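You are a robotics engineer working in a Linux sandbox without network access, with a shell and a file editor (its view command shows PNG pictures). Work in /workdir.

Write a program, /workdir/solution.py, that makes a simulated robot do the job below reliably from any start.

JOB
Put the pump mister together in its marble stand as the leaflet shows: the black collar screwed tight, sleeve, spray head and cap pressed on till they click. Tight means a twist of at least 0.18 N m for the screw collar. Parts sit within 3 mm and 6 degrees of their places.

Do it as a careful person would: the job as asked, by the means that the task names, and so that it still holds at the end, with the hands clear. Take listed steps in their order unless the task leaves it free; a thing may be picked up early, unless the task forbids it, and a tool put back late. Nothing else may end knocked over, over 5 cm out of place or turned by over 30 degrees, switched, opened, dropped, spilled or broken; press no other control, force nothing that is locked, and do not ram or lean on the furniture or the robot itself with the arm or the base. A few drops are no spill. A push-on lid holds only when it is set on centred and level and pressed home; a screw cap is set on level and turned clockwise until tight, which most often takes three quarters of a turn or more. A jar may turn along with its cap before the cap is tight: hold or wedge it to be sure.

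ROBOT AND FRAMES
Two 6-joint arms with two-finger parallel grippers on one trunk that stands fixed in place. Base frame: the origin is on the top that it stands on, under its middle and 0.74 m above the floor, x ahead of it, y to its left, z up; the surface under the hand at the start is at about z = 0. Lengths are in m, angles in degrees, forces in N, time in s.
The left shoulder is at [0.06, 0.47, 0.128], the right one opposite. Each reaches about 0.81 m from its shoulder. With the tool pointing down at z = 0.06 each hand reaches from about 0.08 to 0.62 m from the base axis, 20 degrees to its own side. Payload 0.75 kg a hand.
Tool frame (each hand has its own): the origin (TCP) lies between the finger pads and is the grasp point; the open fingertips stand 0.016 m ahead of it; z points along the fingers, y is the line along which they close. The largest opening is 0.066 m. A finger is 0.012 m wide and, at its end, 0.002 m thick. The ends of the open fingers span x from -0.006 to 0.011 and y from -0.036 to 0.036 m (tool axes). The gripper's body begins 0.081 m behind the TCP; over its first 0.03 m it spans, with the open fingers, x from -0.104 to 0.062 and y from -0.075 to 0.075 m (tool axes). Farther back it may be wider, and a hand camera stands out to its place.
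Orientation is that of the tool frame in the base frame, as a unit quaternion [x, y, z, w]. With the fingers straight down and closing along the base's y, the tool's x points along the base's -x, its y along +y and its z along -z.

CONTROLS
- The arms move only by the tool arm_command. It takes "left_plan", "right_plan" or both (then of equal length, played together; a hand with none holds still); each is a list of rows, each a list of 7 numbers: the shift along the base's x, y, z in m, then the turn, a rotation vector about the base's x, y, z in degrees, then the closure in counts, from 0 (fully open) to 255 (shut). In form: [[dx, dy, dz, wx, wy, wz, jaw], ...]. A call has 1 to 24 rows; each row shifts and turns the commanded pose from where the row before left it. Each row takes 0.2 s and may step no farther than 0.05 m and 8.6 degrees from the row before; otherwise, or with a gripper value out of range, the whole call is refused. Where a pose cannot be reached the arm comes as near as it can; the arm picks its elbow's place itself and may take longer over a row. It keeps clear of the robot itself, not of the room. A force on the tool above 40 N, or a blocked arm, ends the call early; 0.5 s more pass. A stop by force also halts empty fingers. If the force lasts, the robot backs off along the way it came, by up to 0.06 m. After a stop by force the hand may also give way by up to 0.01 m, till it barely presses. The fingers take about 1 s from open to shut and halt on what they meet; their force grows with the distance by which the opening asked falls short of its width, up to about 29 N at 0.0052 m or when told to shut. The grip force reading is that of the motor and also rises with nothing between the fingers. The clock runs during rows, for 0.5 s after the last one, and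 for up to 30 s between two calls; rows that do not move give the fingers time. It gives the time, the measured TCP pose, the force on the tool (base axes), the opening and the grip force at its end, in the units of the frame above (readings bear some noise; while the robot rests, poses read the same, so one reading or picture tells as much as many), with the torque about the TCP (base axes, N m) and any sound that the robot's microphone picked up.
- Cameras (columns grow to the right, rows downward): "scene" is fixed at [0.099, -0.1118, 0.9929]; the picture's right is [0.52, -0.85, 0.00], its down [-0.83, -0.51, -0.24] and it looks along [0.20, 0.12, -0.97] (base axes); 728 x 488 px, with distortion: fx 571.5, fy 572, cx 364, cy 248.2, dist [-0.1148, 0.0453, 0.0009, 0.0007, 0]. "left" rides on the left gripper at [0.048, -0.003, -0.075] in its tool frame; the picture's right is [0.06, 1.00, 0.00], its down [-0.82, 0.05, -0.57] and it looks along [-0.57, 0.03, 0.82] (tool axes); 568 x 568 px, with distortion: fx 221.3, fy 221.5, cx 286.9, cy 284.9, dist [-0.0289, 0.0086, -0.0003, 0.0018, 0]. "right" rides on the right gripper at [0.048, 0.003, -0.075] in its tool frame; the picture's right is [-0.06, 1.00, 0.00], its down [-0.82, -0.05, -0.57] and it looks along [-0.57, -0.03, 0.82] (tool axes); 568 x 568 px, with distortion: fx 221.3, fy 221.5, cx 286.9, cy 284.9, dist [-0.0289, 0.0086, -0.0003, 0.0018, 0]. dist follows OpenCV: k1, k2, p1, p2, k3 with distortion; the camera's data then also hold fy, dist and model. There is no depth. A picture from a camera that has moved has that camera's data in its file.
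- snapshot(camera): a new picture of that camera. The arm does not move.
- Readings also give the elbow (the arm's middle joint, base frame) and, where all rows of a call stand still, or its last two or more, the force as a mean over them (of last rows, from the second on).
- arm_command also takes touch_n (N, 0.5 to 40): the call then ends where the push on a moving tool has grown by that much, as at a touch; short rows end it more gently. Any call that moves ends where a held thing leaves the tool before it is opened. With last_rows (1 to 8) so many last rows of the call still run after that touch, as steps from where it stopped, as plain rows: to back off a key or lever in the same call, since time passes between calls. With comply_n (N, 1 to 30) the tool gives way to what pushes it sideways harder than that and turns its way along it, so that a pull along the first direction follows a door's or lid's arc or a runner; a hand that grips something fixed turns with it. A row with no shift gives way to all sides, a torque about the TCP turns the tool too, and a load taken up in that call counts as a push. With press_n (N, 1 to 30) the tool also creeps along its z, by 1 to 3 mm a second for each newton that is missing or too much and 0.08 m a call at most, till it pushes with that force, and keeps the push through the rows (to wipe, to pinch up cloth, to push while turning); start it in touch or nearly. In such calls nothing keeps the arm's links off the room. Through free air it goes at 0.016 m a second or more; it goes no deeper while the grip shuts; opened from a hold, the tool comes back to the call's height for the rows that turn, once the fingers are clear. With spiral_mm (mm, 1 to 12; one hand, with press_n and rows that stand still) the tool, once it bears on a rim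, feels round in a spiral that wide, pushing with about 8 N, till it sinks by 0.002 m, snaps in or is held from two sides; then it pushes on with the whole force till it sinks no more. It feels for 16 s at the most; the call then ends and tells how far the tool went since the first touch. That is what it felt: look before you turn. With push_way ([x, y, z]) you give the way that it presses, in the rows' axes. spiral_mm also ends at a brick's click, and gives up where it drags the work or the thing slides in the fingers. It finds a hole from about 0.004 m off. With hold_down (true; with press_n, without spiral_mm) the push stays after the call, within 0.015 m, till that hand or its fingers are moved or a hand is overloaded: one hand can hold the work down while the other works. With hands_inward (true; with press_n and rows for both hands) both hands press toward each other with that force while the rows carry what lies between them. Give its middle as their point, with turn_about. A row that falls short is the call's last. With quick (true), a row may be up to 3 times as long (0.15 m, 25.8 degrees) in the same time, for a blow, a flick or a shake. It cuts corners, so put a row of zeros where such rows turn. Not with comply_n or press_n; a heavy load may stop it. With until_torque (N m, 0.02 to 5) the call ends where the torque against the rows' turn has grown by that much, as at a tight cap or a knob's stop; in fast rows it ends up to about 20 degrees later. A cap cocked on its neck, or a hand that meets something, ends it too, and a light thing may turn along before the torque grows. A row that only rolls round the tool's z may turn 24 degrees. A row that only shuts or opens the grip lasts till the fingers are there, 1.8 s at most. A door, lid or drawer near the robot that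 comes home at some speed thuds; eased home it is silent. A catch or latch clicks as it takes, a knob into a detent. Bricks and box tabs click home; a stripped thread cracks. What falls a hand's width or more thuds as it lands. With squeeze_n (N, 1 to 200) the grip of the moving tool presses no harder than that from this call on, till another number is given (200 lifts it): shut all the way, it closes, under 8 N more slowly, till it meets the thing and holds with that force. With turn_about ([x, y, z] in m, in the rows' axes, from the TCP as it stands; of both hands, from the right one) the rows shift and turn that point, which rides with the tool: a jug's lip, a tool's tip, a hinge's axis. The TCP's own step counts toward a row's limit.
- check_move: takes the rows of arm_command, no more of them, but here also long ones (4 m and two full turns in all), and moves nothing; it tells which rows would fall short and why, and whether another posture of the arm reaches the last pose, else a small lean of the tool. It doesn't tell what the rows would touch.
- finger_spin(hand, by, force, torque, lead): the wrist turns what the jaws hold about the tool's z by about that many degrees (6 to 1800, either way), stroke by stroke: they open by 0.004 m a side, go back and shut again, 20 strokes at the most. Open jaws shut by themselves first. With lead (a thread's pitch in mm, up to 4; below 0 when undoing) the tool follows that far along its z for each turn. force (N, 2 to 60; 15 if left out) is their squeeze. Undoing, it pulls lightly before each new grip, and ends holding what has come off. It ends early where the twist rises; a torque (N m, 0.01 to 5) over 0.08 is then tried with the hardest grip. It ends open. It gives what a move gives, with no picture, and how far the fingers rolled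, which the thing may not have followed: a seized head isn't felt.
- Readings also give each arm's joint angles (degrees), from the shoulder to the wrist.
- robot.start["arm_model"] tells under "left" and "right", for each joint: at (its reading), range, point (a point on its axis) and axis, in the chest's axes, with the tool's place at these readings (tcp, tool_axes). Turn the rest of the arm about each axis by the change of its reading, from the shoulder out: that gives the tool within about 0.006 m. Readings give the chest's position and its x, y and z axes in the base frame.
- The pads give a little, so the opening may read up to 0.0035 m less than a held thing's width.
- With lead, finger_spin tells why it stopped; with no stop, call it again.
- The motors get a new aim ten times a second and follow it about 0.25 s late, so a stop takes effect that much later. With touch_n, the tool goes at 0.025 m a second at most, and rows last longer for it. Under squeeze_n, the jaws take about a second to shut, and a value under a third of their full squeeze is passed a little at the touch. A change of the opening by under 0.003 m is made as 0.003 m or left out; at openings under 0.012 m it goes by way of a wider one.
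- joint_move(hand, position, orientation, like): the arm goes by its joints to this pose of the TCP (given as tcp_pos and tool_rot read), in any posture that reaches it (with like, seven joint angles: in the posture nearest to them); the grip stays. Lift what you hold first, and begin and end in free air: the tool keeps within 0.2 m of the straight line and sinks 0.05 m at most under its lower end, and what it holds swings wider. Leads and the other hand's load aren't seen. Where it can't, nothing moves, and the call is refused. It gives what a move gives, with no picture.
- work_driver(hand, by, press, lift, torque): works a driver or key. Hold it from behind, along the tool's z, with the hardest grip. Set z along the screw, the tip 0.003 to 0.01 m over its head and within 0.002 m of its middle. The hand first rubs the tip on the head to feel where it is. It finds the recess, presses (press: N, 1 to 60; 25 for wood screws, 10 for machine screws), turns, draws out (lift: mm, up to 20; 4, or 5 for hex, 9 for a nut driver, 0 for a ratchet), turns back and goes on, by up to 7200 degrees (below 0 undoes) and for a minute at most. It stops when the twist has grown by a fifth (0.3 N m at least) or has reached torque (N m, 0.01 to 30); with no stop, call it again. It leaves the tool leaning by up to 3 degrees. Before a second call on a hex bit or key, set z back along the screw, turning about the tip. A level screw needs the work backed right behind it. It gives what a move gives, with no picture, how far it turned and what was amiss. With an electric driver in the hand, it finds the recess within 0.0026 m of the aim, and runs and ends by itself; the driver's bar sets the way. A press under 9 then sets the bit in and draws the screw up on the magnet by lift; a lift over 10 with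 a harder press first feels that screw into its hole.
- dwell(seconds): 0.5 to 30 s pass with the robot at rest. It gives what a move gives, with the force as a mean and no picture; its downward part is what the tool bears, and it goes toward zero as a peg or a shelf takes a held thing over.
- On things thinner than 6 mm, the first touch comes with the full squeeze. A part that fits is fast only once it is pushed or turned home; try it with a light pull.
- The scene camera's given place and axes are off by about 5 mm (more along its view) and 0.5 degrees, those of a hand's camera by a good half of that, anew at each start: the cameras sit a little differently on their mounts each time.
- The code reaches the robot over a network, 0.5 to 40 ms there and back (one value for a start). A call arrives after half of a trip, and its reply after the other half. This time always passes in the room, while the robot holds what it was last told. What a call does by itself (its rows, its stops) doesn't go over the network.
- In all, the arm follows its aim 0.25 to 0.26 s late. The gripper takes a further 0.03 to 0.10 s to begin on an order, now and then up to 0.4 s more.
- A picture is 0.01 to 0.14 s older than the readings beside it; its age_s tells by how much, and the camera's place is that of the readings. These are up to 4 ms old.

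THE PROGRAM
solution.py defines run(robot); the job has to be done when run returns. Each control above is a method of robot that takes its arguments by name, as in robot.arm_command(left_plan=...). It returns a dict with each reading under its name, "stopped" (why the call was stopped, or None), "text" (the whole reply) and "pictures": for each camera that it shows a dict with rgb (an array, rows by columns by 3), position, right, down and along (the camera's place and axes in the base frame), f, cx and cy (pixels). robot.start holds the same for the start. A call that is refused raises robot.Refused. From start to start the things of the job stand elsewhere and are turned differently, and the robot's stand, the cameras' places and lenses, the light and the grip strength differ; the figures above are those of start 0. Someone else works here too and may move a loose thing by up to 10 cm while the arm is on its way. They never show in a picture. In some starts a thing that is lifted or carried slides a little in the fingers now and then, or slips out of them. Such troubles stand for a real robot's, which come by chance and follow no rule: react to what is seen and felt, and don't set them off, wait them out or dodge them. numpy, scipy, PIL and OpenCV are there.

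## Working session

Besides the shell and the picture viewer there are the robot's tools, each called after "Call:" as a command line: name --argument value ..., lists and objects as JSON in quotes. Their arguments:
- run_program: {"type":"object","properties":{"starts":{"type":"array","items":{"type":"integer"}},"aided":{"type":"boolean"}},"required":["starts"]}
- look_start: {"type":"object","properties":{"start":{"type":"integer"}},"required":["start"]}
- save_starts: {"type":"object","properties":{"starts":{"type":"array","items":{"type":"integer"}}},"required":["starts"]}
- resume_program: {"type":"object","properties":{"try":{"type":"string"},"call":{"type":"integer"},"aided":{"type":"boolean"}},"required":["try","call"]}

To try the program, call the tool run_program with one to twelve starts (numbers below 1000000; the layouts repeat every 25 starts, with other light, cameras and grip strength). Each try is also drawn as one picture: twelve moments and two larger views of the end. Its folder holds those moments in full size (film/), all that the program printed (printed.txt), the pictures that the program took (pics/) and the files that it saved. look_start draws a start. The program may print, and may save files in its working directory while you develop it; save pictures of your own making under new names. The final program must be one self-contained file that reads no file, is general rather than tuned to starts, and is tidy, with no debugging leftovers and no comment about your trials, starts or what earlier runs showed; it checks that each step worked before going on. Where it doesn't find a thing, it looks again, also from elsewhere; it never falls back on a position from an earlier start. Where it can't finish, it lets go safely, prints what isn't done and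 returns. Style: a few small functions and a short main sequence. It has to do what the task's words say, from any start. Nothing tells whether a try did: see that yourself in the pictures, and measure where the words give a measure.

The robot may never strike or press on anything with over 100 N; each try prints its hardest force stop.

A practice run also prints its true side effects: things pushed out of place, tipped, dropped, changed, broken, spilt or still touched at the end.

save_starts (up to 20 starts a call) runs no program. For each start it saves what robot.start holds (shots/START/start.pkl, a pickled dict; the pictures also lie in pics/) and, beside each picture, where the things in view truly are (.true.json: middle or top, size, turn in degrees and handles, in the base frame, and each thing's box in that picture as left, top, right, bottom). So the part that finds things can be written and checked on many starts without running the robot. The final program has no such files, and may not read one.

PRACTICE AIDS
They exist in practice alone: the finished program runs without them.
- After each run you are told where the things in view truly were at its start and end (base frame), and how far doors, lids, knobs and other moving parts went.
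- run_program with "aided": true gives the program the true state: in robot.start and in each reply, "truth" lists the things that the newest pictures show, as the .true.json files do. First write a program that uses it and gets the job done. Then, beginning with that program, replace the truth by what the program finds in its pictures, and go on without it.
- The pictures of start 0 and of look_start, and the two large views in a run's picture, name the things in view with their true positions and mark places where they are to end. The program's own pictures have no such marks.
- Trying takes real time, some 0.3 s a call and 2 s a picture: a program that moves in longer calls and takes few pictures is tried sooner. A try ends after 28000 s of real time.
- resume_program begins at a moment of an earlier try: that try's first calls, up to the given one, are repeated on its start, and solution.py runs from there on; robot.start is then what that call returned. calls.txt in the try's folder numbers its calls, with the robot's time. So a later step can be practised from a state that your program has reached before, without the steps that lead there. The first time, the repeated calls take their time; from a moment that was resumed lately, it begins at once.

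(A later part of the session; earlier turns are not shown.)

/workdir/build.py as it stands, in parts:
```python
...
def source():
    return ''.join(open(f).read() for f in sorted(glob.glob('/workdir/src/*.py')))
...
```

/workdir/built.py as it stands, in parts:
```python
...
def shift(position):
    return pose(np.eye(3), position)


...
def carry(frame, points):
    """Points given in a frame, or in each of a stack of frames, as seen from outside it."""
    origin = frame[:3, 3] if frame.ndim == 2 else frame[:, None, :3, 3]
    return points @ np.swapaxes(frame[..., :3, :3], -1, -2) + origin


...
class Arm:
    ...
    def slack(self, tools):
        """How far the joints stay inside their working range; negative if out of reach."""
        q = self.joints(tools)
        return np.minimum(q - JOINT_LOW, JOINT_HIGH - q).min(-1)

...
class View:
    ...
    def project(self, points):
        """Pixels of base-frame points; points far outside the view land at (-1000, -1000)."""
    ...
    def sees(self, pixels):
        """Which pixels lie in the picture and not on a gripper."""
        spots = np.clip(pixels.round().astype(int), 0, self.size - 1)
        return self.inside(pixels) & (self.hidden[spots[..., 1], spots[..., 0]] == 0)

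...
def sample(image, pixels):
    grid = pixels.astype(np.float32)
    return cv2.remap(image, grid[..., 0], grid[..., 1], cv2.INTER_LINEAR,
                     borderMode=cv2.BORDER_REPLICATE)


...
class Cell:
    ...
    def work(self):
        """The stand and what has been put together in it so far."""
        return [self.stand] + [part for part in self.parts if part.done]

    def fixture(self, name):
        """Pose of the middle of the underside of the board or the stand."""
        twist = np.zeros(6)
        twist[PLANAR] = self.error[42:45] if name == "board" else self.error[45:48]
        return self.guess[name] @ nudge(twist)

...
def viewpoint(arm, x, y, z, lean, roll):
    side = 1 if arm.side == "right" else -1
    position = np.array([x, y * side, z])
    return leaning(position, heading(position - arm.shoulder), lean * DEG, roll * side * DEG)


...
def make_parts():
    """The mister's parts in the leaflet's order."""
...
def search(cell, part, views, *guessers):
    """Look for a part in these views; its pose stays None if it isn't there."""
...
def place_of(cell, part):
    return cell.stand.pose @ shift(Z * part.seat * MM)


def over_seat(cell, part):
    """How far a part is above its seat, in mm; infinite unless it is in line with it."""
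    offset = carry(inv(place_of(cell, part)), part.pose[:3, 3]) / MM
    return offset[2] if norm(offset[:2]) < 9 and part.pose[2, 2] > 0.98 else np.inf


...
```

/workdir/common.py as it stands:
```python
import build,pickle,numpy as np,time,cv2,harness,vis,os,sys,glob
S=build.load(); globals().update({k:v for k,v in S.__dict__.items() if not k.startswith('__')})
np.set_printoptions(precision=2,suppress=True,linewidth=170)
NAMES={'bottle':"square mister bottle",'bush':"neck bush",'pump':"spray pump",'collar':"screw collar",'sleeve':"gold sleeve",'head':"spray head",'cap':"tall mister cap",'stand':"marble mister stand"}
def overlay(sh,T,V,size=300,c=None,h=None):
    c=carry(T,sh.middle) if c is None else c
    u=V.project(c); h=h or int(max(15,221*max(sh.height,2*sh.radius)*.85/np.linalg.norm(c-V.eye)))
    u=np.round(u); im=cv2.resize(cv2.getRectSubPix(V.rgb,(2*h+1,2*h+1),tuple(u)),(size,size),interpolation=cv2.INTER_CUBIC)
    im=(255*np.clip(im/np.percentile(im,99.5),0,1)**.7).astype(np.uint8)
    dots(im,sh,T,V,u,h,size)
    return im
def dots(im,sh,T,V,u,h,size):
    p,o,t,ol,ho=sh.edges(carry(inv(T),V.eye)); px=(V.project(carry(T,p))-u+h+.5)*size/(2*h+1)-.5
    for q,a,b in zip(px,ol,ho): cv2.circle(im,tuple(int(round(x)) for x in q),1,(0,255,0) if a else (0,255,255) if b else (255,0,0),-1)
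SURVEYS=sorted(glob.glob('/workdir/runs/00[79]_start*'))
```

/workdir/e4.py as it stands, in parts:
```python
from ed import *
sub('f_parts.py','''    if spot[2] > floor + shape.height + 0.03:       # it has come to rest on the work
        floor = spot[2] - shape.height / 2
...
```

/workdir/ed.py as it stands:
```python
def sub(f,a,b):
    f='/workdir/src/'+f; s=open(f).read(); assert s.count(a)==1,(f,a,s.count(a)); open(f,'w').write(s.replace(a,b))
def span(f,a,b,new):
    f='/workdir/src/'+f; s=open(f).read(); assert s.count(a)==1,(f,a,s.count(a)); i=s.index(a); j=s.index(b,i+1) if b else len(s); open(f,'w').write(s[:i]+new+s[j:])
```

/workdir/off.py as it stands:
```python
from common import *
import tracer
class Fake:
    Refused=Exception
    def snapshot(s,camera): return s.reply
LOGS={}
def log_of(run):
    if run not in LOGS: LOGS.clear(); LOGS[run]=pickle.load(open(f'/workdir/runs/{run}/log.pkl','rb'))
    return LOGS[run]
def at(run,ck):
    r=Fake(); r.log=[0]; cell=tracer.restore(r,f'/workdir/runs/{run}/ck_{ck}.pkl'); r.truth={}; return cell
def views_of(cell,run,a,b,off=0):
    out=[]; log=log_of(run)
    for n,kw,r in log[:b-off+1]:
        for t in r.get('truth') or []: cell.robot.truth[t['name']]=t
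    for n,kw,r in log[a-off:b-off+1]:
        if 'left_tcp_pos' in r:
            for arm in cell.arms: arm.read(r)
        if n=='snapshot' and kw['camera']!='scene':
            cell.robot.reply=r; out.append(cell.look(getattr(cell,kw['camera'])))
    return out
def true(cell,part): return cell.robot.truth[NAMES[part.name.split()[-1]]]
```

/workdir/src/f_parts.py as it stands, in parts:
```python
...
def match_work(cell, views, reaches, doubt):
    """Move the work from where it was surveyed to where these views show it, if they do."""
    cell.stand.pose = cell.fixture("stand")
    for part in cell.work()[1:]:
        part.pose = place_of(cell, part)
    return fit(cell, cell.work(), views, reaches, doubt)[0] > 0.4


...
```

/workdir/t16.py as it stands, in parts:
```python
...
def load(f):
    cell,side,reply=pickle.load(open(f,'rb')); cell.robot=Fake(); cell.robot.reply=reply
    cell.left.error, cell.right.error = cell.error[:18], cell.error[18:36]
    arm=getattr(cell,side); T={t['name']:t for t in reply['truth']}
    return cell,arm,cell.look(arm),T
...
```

View /workdir/tmp.png

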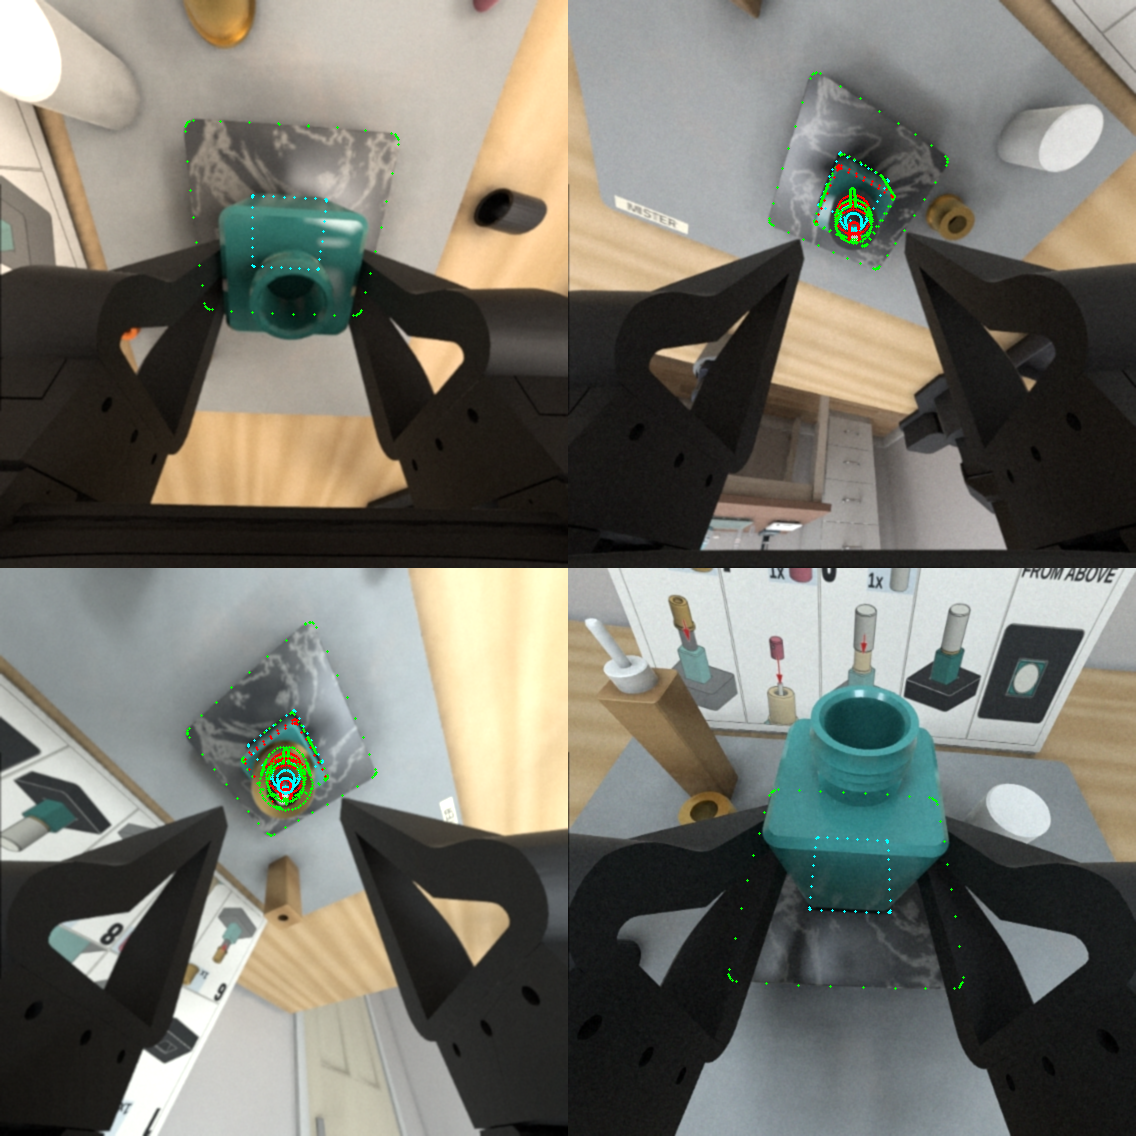

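```bash
cd /workdir; cat > t47.py <<'E'
from off import *
import re
from multiprocessing import Pool
def job(a):
    f=a; run=f.split('/')[1]; n=int(re.search(r'ms_(\d+)',f).group(1))
    cell,side=pickle.load(open(f,'rb')); cell.robot=Fake(); cell.robot.truth={}; cell.left.error, cell.right.error = cell.error[:18], cell.error[18:36]
    v=views_of(cell,run,n-1,n)[-1]; arm=getattr(cell,side)
    if over_seat(cell,arm.load)>200: return None
    g=cell.guess['stand'].copy(); rng=np.random.default_rng(n); o=[]
    for d in (0,4,8,15,30,60):
        a=rng.uniform(0,6.28); cell.guess['stand']=shift(d*MM*np.array([np.cos(a),np.sin(a),0]))@g
        cell.stand.pose=cell.fixture('stand')
        for part in cell.work()[1:]: part.pose=place_of(cell,part)
        s=fit(cell,cell.work(),[v],(8,6,4,3,2),SHIFTED)[0]
        o.append((s,norm((cell.stand.pose-g)[:2,3])/MM))
    return arm.load.name,np.array(o)
with Pool(2) as P: R=[r for r in P.map(job,sorted(glob.glob('runs/036*/ms_*.pkl')),chunksize=8) if r]
for name in [p.name for p in make_parts()]:
    A=np.array([r[1] for r in R if r[0]==name]); print(name,len(A),'true',np.sort(A[:,0,0]))
    bad=A[:,1:][A[:,1:,1]>4.5][:,0]; print('    wrong place:',len(bad),np.sort(bad)[::-1][:12])
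E
OMP_NUM_THREADS=1 python3 t47.py; grep -h "seen" runs/03[36]*/dev.txt | grep True | grep -v "anchor 0.00" | awk '{for(i=1;i<=NF;i++) if($i=="anchor") print $3, $(i+1), $(i-1)}' | sort -k2 -n | head -12
```

```text
bottle 12 true [0.42 0.54 0.59 0.59 0.61 0.66 0.66 0.7  0.74 0.75 0.76 0.79]
    wrong place: 48 [0.39 0.35 0.34 0.33 0.32 0.32 0.28 0.28 0.27 0.27 0.27 0.26]
neck bush 12 true [0.52 0.53 0.55 0.56 0.56 0.57 0.58 0.6  0.61 0.62 0.64 0.64]
    wrong place: 48 [0.35 0.33 0.3  0.29 0.27 0.27 0.27 0.26 0.26 0.25 0.25 0.25]
pump 12 true [0.68 0.69 0.7  0.71 0.71 0.71 0.71 0.71 0.72 0.73 0.74 0.75]
    wrong place: 46 [0.4  0.35 0.27 0.27 0.26 0.26 0.25 0.25 0.25 0.24 0.24 0.23]
collar 12 true [0.56 0.59 0.59 0.59 0.6  0.61 0.61 0.62 0.63 0.64 0.66 0.69]
    wrong place: 48 [0.44 0.39 0.34 0.33 0.32 0.31 0.28 0.26 0.25 0.24 0.23 0.22]
sleeve 12 true [0.56 0.59 0.6  0.61 0.63 0.63 0.64 0.65 0.66 0.66 0.66 0.73]
    wrong place: 47 [0.46 0.39 0.37 0.31 0.3  0.3  0.28 0.28 0.27 0.26 0.26 0.25]
spray head 12 true [0.56 0.56 0.59 0.59 0.6  0.6  0.61 0.61 0.63 0.63 0.64 0.65]
    wrong place: 48 [0.36 0.33 0.33 0.31 0.29 0.28 0.28 0.27 0.25 0.24 0.24 0.23]
cap 12 true [0.55 0.55 0.56 0.58 0.58 0.59 0.6  0.6  0.61 0.62 0.65 0.7 ]
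    wrong place: 43 [0.48 0.41 0.4  0.37 0.35 0.33 0.32 0.3  0.29 0.27 0.26 0.26]
sleeve 0.41 0.72
collar 0.45 0.73
sleeve 0.45 0.65
sleeve 0.46 0.71
sleeve 0.46 0.75
sleeve 0.47 0.69
sleeve 0.47 0.70
sleeve 0.47 0.71
sleeve 0.48 0.65
sleeve 0.48 0.66
collar 0.49 0.68
pump 0.49 0.75
```

```bash
cd /workdir; python3 - <<'E'
from ed import *
sub('f_parts.py',"views, reaches, doubt)[0] > 0.4","views, reaches, doubt)[0] > 0.35")
E
cat > t48.py <<'E'
from off import *
run='036_start29'; cell=at(run,36); views=views_of(cell,run,1,36)
# rectify the leaflet from the views that face it
B=cell.fixture('board'); ims=[]
u,w=np.meshgrid(np.linspace(.26,-.26,1400),np.linspace(.34,0,900))
P=carry(B,(np.stack([BOARD_SIZE[0]/2+.02+w*.57,u,w*.82],-1)).reshape(-1,3)).reshape(900,1400,3)
best=sorted(views,key=lambda v:-(v.sees(v.project(P[::30,::30])).mean()/norm(v.eye-P[450,700])))[0]
cv2.imwrite('tmp.png',np.clip(sample(best.rgb,best.project(P))*1.2,0,255).astype(np.uint8)[...,::-1])
E
python3 t48.py; python3 -c "
import json;d=json.load(open('/workdir/shots/0/pics/000_scene.true.json'));print(json.dumps(d)[:2500])"; ls shots/0/pics
```

```text
{"time_s": 0.0, "things": [{"name": "square mister bottle", "centre": [0.207, 0.105, 0.056], "size": [0.044, 0.044, 0.087], "yaw": -157.0, "tilt": 0, "foot_top_z": [0.012, 0.099], "box": [274, 246, 307, 282]}, {"name": "neck bush", "centre": [0.46, 0.159, 0.02], "size": [0.023, 0.023, 0.016], "yaw": 52.0, "tilt": 0, "foot_top_z": [0.012, 0.028], "box": [338, 132, 349, 145]}, {"name": "spray pump", "centre": [0.425, 0.065, 0.07], "size": [0.02, 0.02, 0.104], "yaw": 90.0, "tilt": 0, "foot_top_z": [0.018, 0.122], "box": [372, 155, 384, 168]}, {"name": "screw collar", "centre": [0.215, -0.268, 0.027], "size": [0.029, 0.029, 0.03], "yaw": 134.0, "tilt":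 0, "foot_top_z": [0.012, 0.042], "box": [473, 368, 494, 386]}, {"name": "gold sleeve", "centre": [0.439, -0.011, 0.03], "size": [0.04, 0.04, 0.036], "yaw": -76.0, "tilt": 0, "foot_top_z": [0.012, 0.048], "box": [406, 179, 429, 205]}, {"name": "spray head", "centre": [0.223, -0.028, 0.02], "size": [0.015, 0.015, 0.016], "yaw": 119.0, "tilt": 0, "foot_top_z": [0.012, 0.028], "box": [359, 295, 367, 304]}, {"name": "tall mister cap", "centre": [0.342, -0.179, 0.041], "size": [0.04, 0.04, 0.057], "yaw": 119.0, "tilt": 0, "foot_top_z": [0.012, 0.069], "box": [461, 269, 488, 298]}, {"name": "marble mister stand", "centre": [0.34, -0.06, 0.03], "size": [0.12, 0.12, 0.036], "yaw": -90.0, "tilt": 0, "foot_top_z": [0.012, 0.048], "box": [368, 204, 456, 298]}, {"name": "mister work board", "centre": [0.35, -0.06, 0.049], "size": [0.46, 0.29, 0.098], "yaw": -90.0, "tilt": 0, "foot_top_z": [0.0, 0.098], "box": [266, 127, 562, 386]}, {"name": "mister leaflet", "centre": [0.609, -0.074, 0.133], "size": [0.42, 0.193, 0.265], "yaw": -90.0, "tilt": 0, "foot_top_z": [0.0, 0.265], "box": [368, -11, 671, 238]}, {"name": "black sock tray", "centre": [0.285, -0.525, 0.018], "size": [0.19, 0.18, 0.035], "yaw": -90.0, "tilt": 0, "foot_top_z": [0.0, 0.035], "box": [560, 345, 706, 491]}]}
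000_left.json
000_left.png
000_left.true.json
000_right.json
000_right.png
000_right.true.json
000_scene.json
000_scene.png
000_scene.true.json
```

View /workdir/tmp.png

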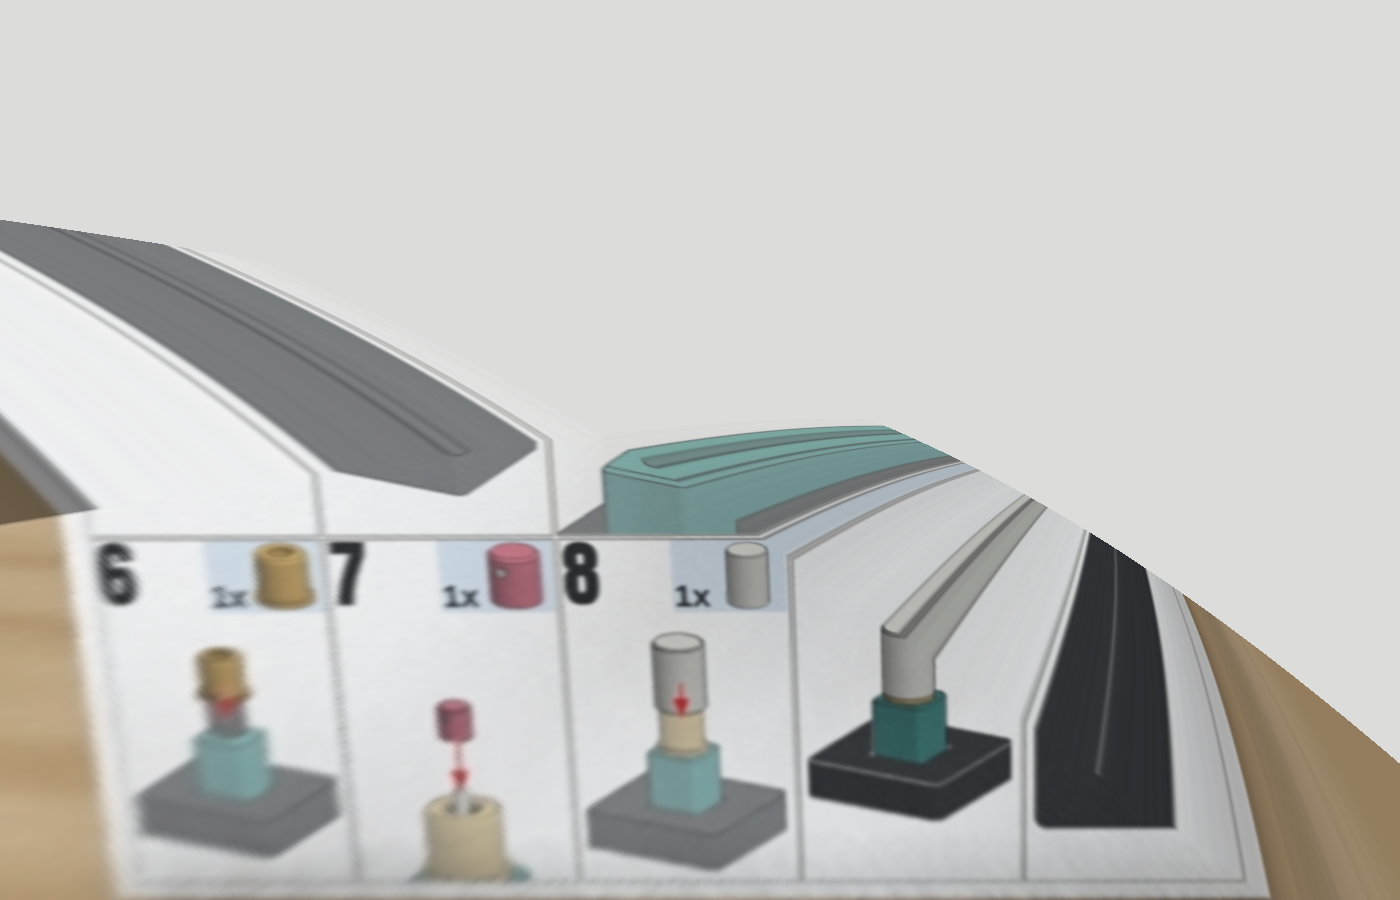

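View /workdir/runs/036_start36/film.png

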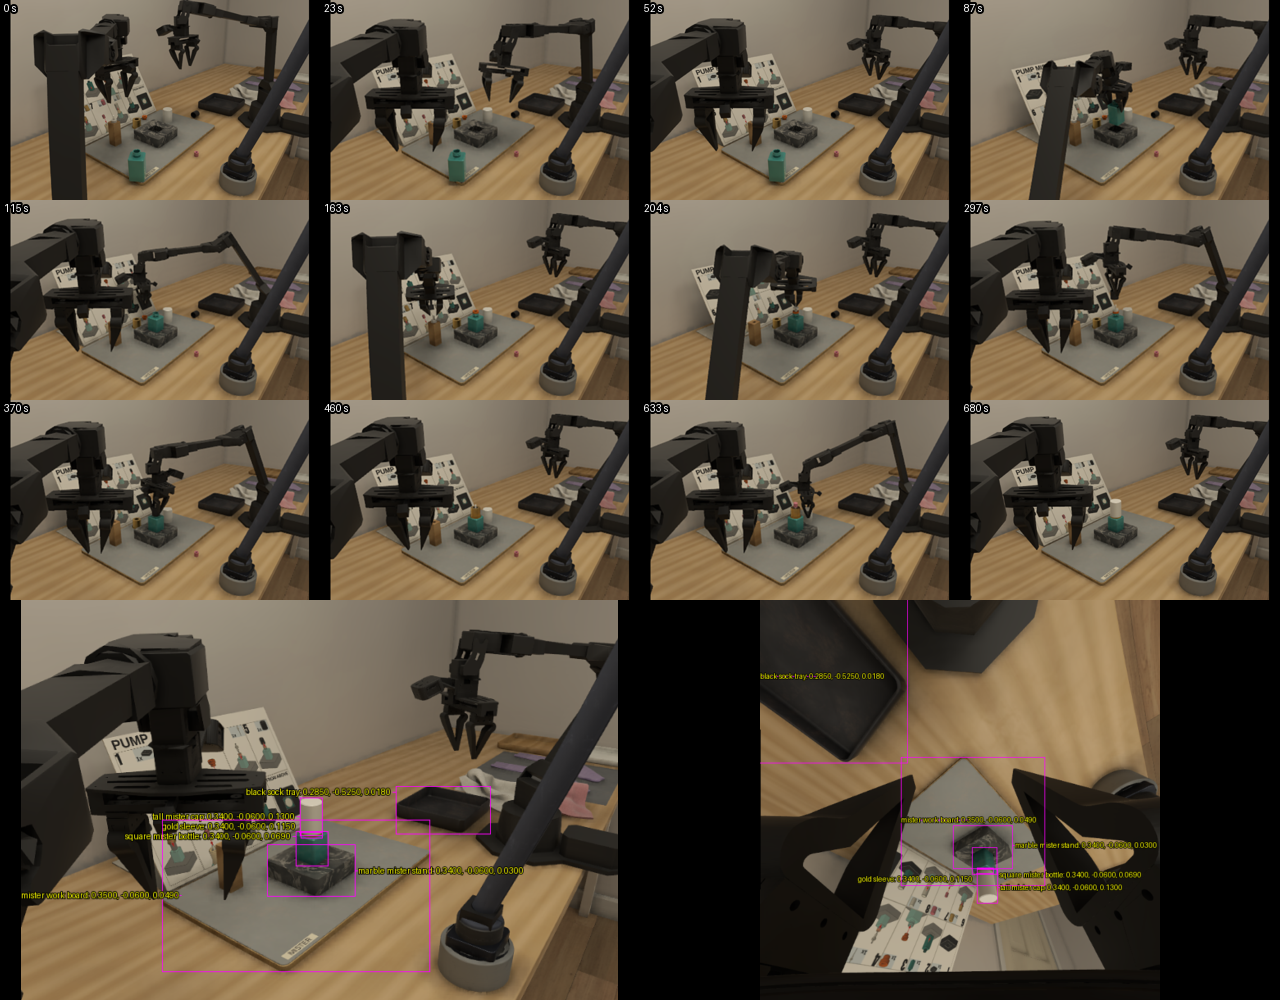

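```bash
cd /workdir; python3 - <<'E'
import cv2
im=cv2.imread('start0/pics/000_scene.png'); print(im.shape)
cv2.imwrite('tmp.png',cv2.resize(im,None,fx=2,fy=2,interpolation=cv2.INTER_CUBIC))
E
ls start0 start0/pics v | head -60
```

```text
(488, 728, 3)
start0:
pics

start0/pics:
000_left.json
000_left.png
000_right.json
000_right.png
000_scene.json
000_scene.png

v:
008_start0.png
008_start11.png
a.png
b.png
scenes0.png
scenes1.png
scenes2.png
scenes3.png
scenes4.png
```

View /workdir/tmp.png

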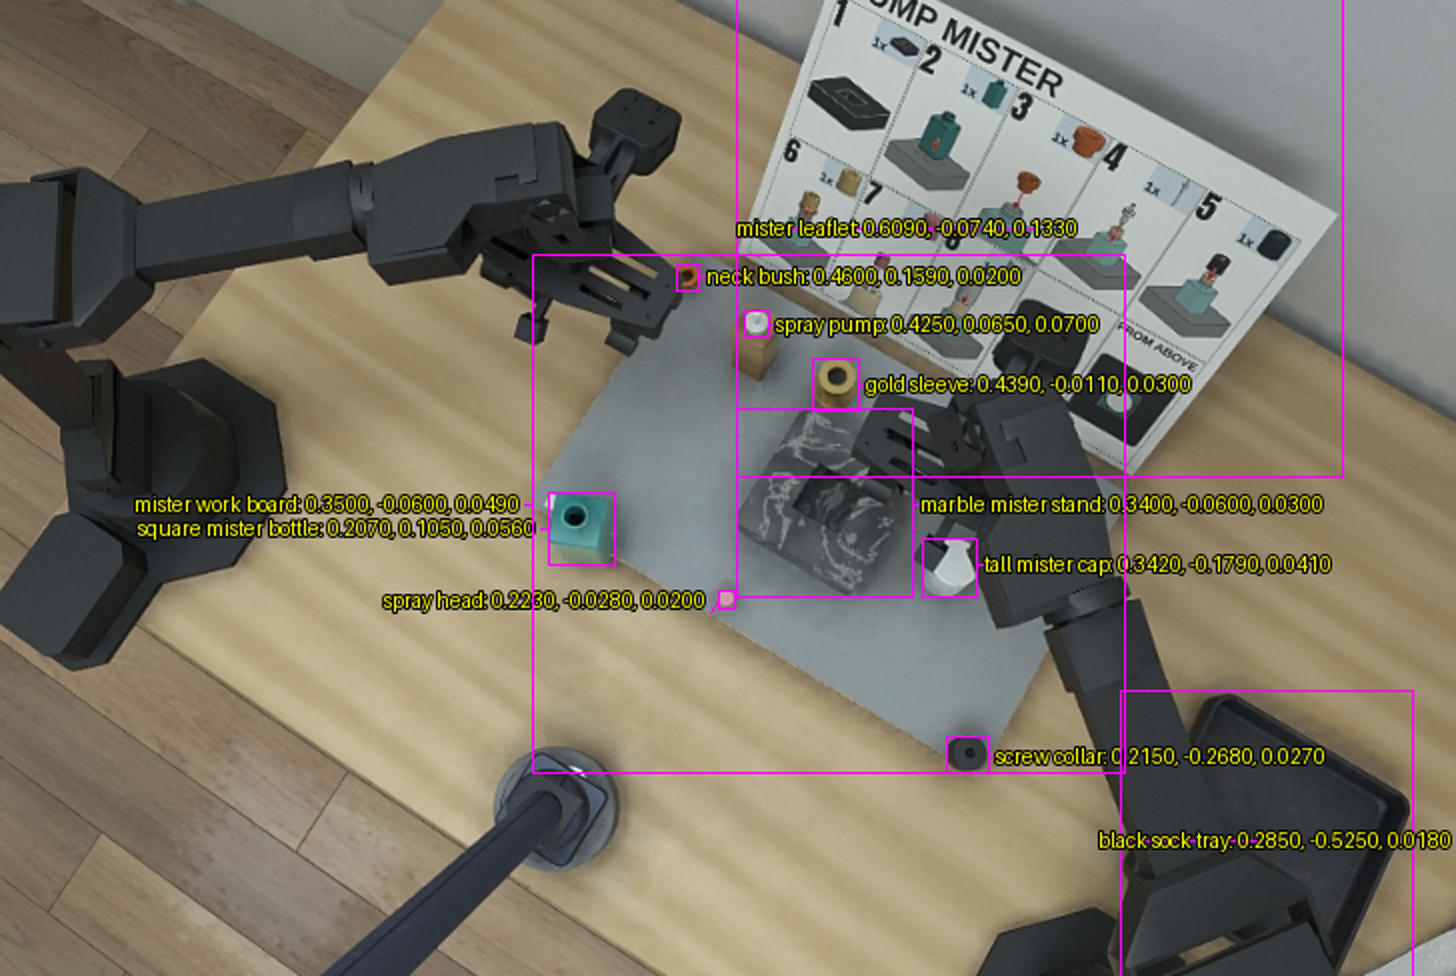

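```bash
cd /workdir; python3 -c "import tracer"; awk 'length>104 {print FILENAME":"FNR": "length": "$0}' src/*.py; python3 - <<'E'
import ast,re,build,collections
s=build.source(); t=ast.parse(s)
names=[n.name for n in ast.walk(t) if isinstance(n,(ast.FunctionDef,ast.ClassDef))]
names+=[x.id for n in t.body if isinstance(n,ast.Assign) for tg in n.targets for x in ast.walk(tg) if isinstance(x,ast.Name)]
names+=[a.asname or a.name for n in t.body if isinstance(n,(ast.Import,ast.ImportFrom)) for a in n.names]
names+=[x.attr for n in ast.walk(t) if isinstance(n,ast.Assign) for tg in n.targets for x in ast.walk(tg) if isinstance(x,ast.Attribute)]
for n in sorted(set(names)):
    c=len(re.findall(r'\b'+n+r'\b',s))
    if c<2: print('unused',n)
print(len([n for n in ast.walk(t) if isinstance(n,ast.FunctionDef)]),'functions; longest',sorted(((n.end_lineno-n.lineno+1,n.name) for n in ast.walk(t) if isinstance(n,ast.FunctionDef)),reverse=True)[:8])
print('no docstring:',[n.name for n in ast.walk(t) if isinstance(n,(ast.FunctionDef,ast.ClassDef)) and not ast.get_docstring(n)])
E
```

```text
src/b_arm.py:159: 108:         self.slip = np.clip(self.slip + step[0] - self.q[0] + before, -JOINT_FRICTION[0], JOINT_FRICTION[0])
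src/d_cell.py:33: 105:         for k, share, out in ((0, np.linspace(0, 0.85, 10), X), (1, np.linspace(0.2, 0.8, 4), -side * Y),
src/e_shape.py:28: 105:         rings = [section(*row) for row in self.outline] + [section(*np.array(row) * MM) for row in holes]
src/f_parts.py:74: 120:         Part("bottle", Shape([(0, 21.9, 4.5), (70.3, 21.9, 4.5), (72, 20.4, 3), (74.5, 10.9), (87, 10.9)], [(87, 8.4)]),
src/f_parts.py:108: 105:     """For each visible edge: slopes along a twist, miss in pixels, weight, clearness, outline or not."""
src/f_parts.py:121: 108:     return view.leverage(points[seen], normals[seen]), miss, weight, ramp(worth, 0.004, 0.02), outline[seen]
src/f_parts.py:233: 121:     return depth(cell, part, part.pose) or min(points[:, 2].min(), distance_to_things(cell, points, part).min()) > -0.006
src/f_parts.py:287: 110:         rim, inside = (carry(cup.pose, section(height, share * cup.shape.radius)[0]) for share in (0.93, 0.6))
src/f_parts.py:334: 105:             cell.guess["stand"] = shift([x, y, BOARD_SIZE[2]]) @ turn(Z, heading(cell.stand.pose[:3, 0]))
src/g_plan.py:60: 119:                      for q in np.linspace(a, b, int(np.abs(b - a) @ (1, 1, 1, 0.4, 0.4, 0.3) / DEG / step + 1.95))[1:]]
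src/g_plan.py:70: 117:     hanging = np.concatenate([section(-share * arm.load.hang, 1.3 * shape.radius, count=8)[0] for share in (0.5, 1)])
src/g_plan.py:116: 106:     return part.entry * MM * any(each is not None and norm((at - each)[:2, 3]) < 0.01 for each in sockets)
src/g_plan.py:145: 110:             + ramp(slack, 15 * DEG, 0) ** 2 + twist + 1.5 * (1 + tools[:, 2, 2]) + 3 * np.abs(tools[:, 2, 1]))
src/g_plan.py:176: 108:             poses += [shape.resting(spot, yaw, 0) for yaw in np.arange(3 if shape.square else 1) * 30 * DEG]
src/g_plan.py:177: 106:     poses = [at for at in poses if distance_to_things(cell, carry(at, shape.points), part).min() > 8 * MM]
src/h_work.py:12: 109:     if abs(other_way[2, 2]) > 0.7 and fit(cell, [part], [view], reaches, RESTING)[0] > max(share + 0.1, 0.6):
unused run
146 functions; longest [(30, 'blobs'), (24, 'measure_hold'), (21, 'fit'), (20, 'plan_transfer'), (20, '__init__'), (19, 'transfer'), (19, 'make_parts'), (18, 'best_tool')]
no docstring: ['pose', 'shift', 'unit', 'heading', 'jaw_for', 'camera_pose', 'sample', 'viewpoint', 'ramp', 'teal', 'orange', 'gold', 'pink', 'black', 'Part', 'place_of', 'distance_to_things', 'raised', 'park', 'run', '__init__', 'base', 'jacobian', 'read', 'rest', 'roll', '__init__', 'place', 'inside', '__init__', 'other', 'obstacles', 'todo', 'frame', '__init__', 'centre', 'width', 'worth']
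```

```bash
cd /workdir; cat > t49.py <<'E'
from off import *
cell=at('036_start29',36)
for z in (0,.21):
  for arm in cell.arms:
    o=[]
    for s in np.array(FARTHER+SURVEY):
        s[2]=max(s[2],z); o.append(min(arm.slack(viewpoint(arm,*(s+[0,0,0,0,r])))/DEG for r in (-25,0,25)))
    print(z,arm.side,np.array(o).round())
E
python3 t49.py
```

```text
0 left [14. 33. 44. 31. 36. 35. 30. 29. 26. 31. 34.]
0 right [14. 31. 41. 28. 33. 37. 27. 32. 23. 28. 31.]
0.21 left [14. 33. 44. 31. 34. 35. 26. 33. 24. 31. 34.]
0.21 right [14. 31. 41. 28. 31. 37. 23. 36. 21. 28. 31.]
```

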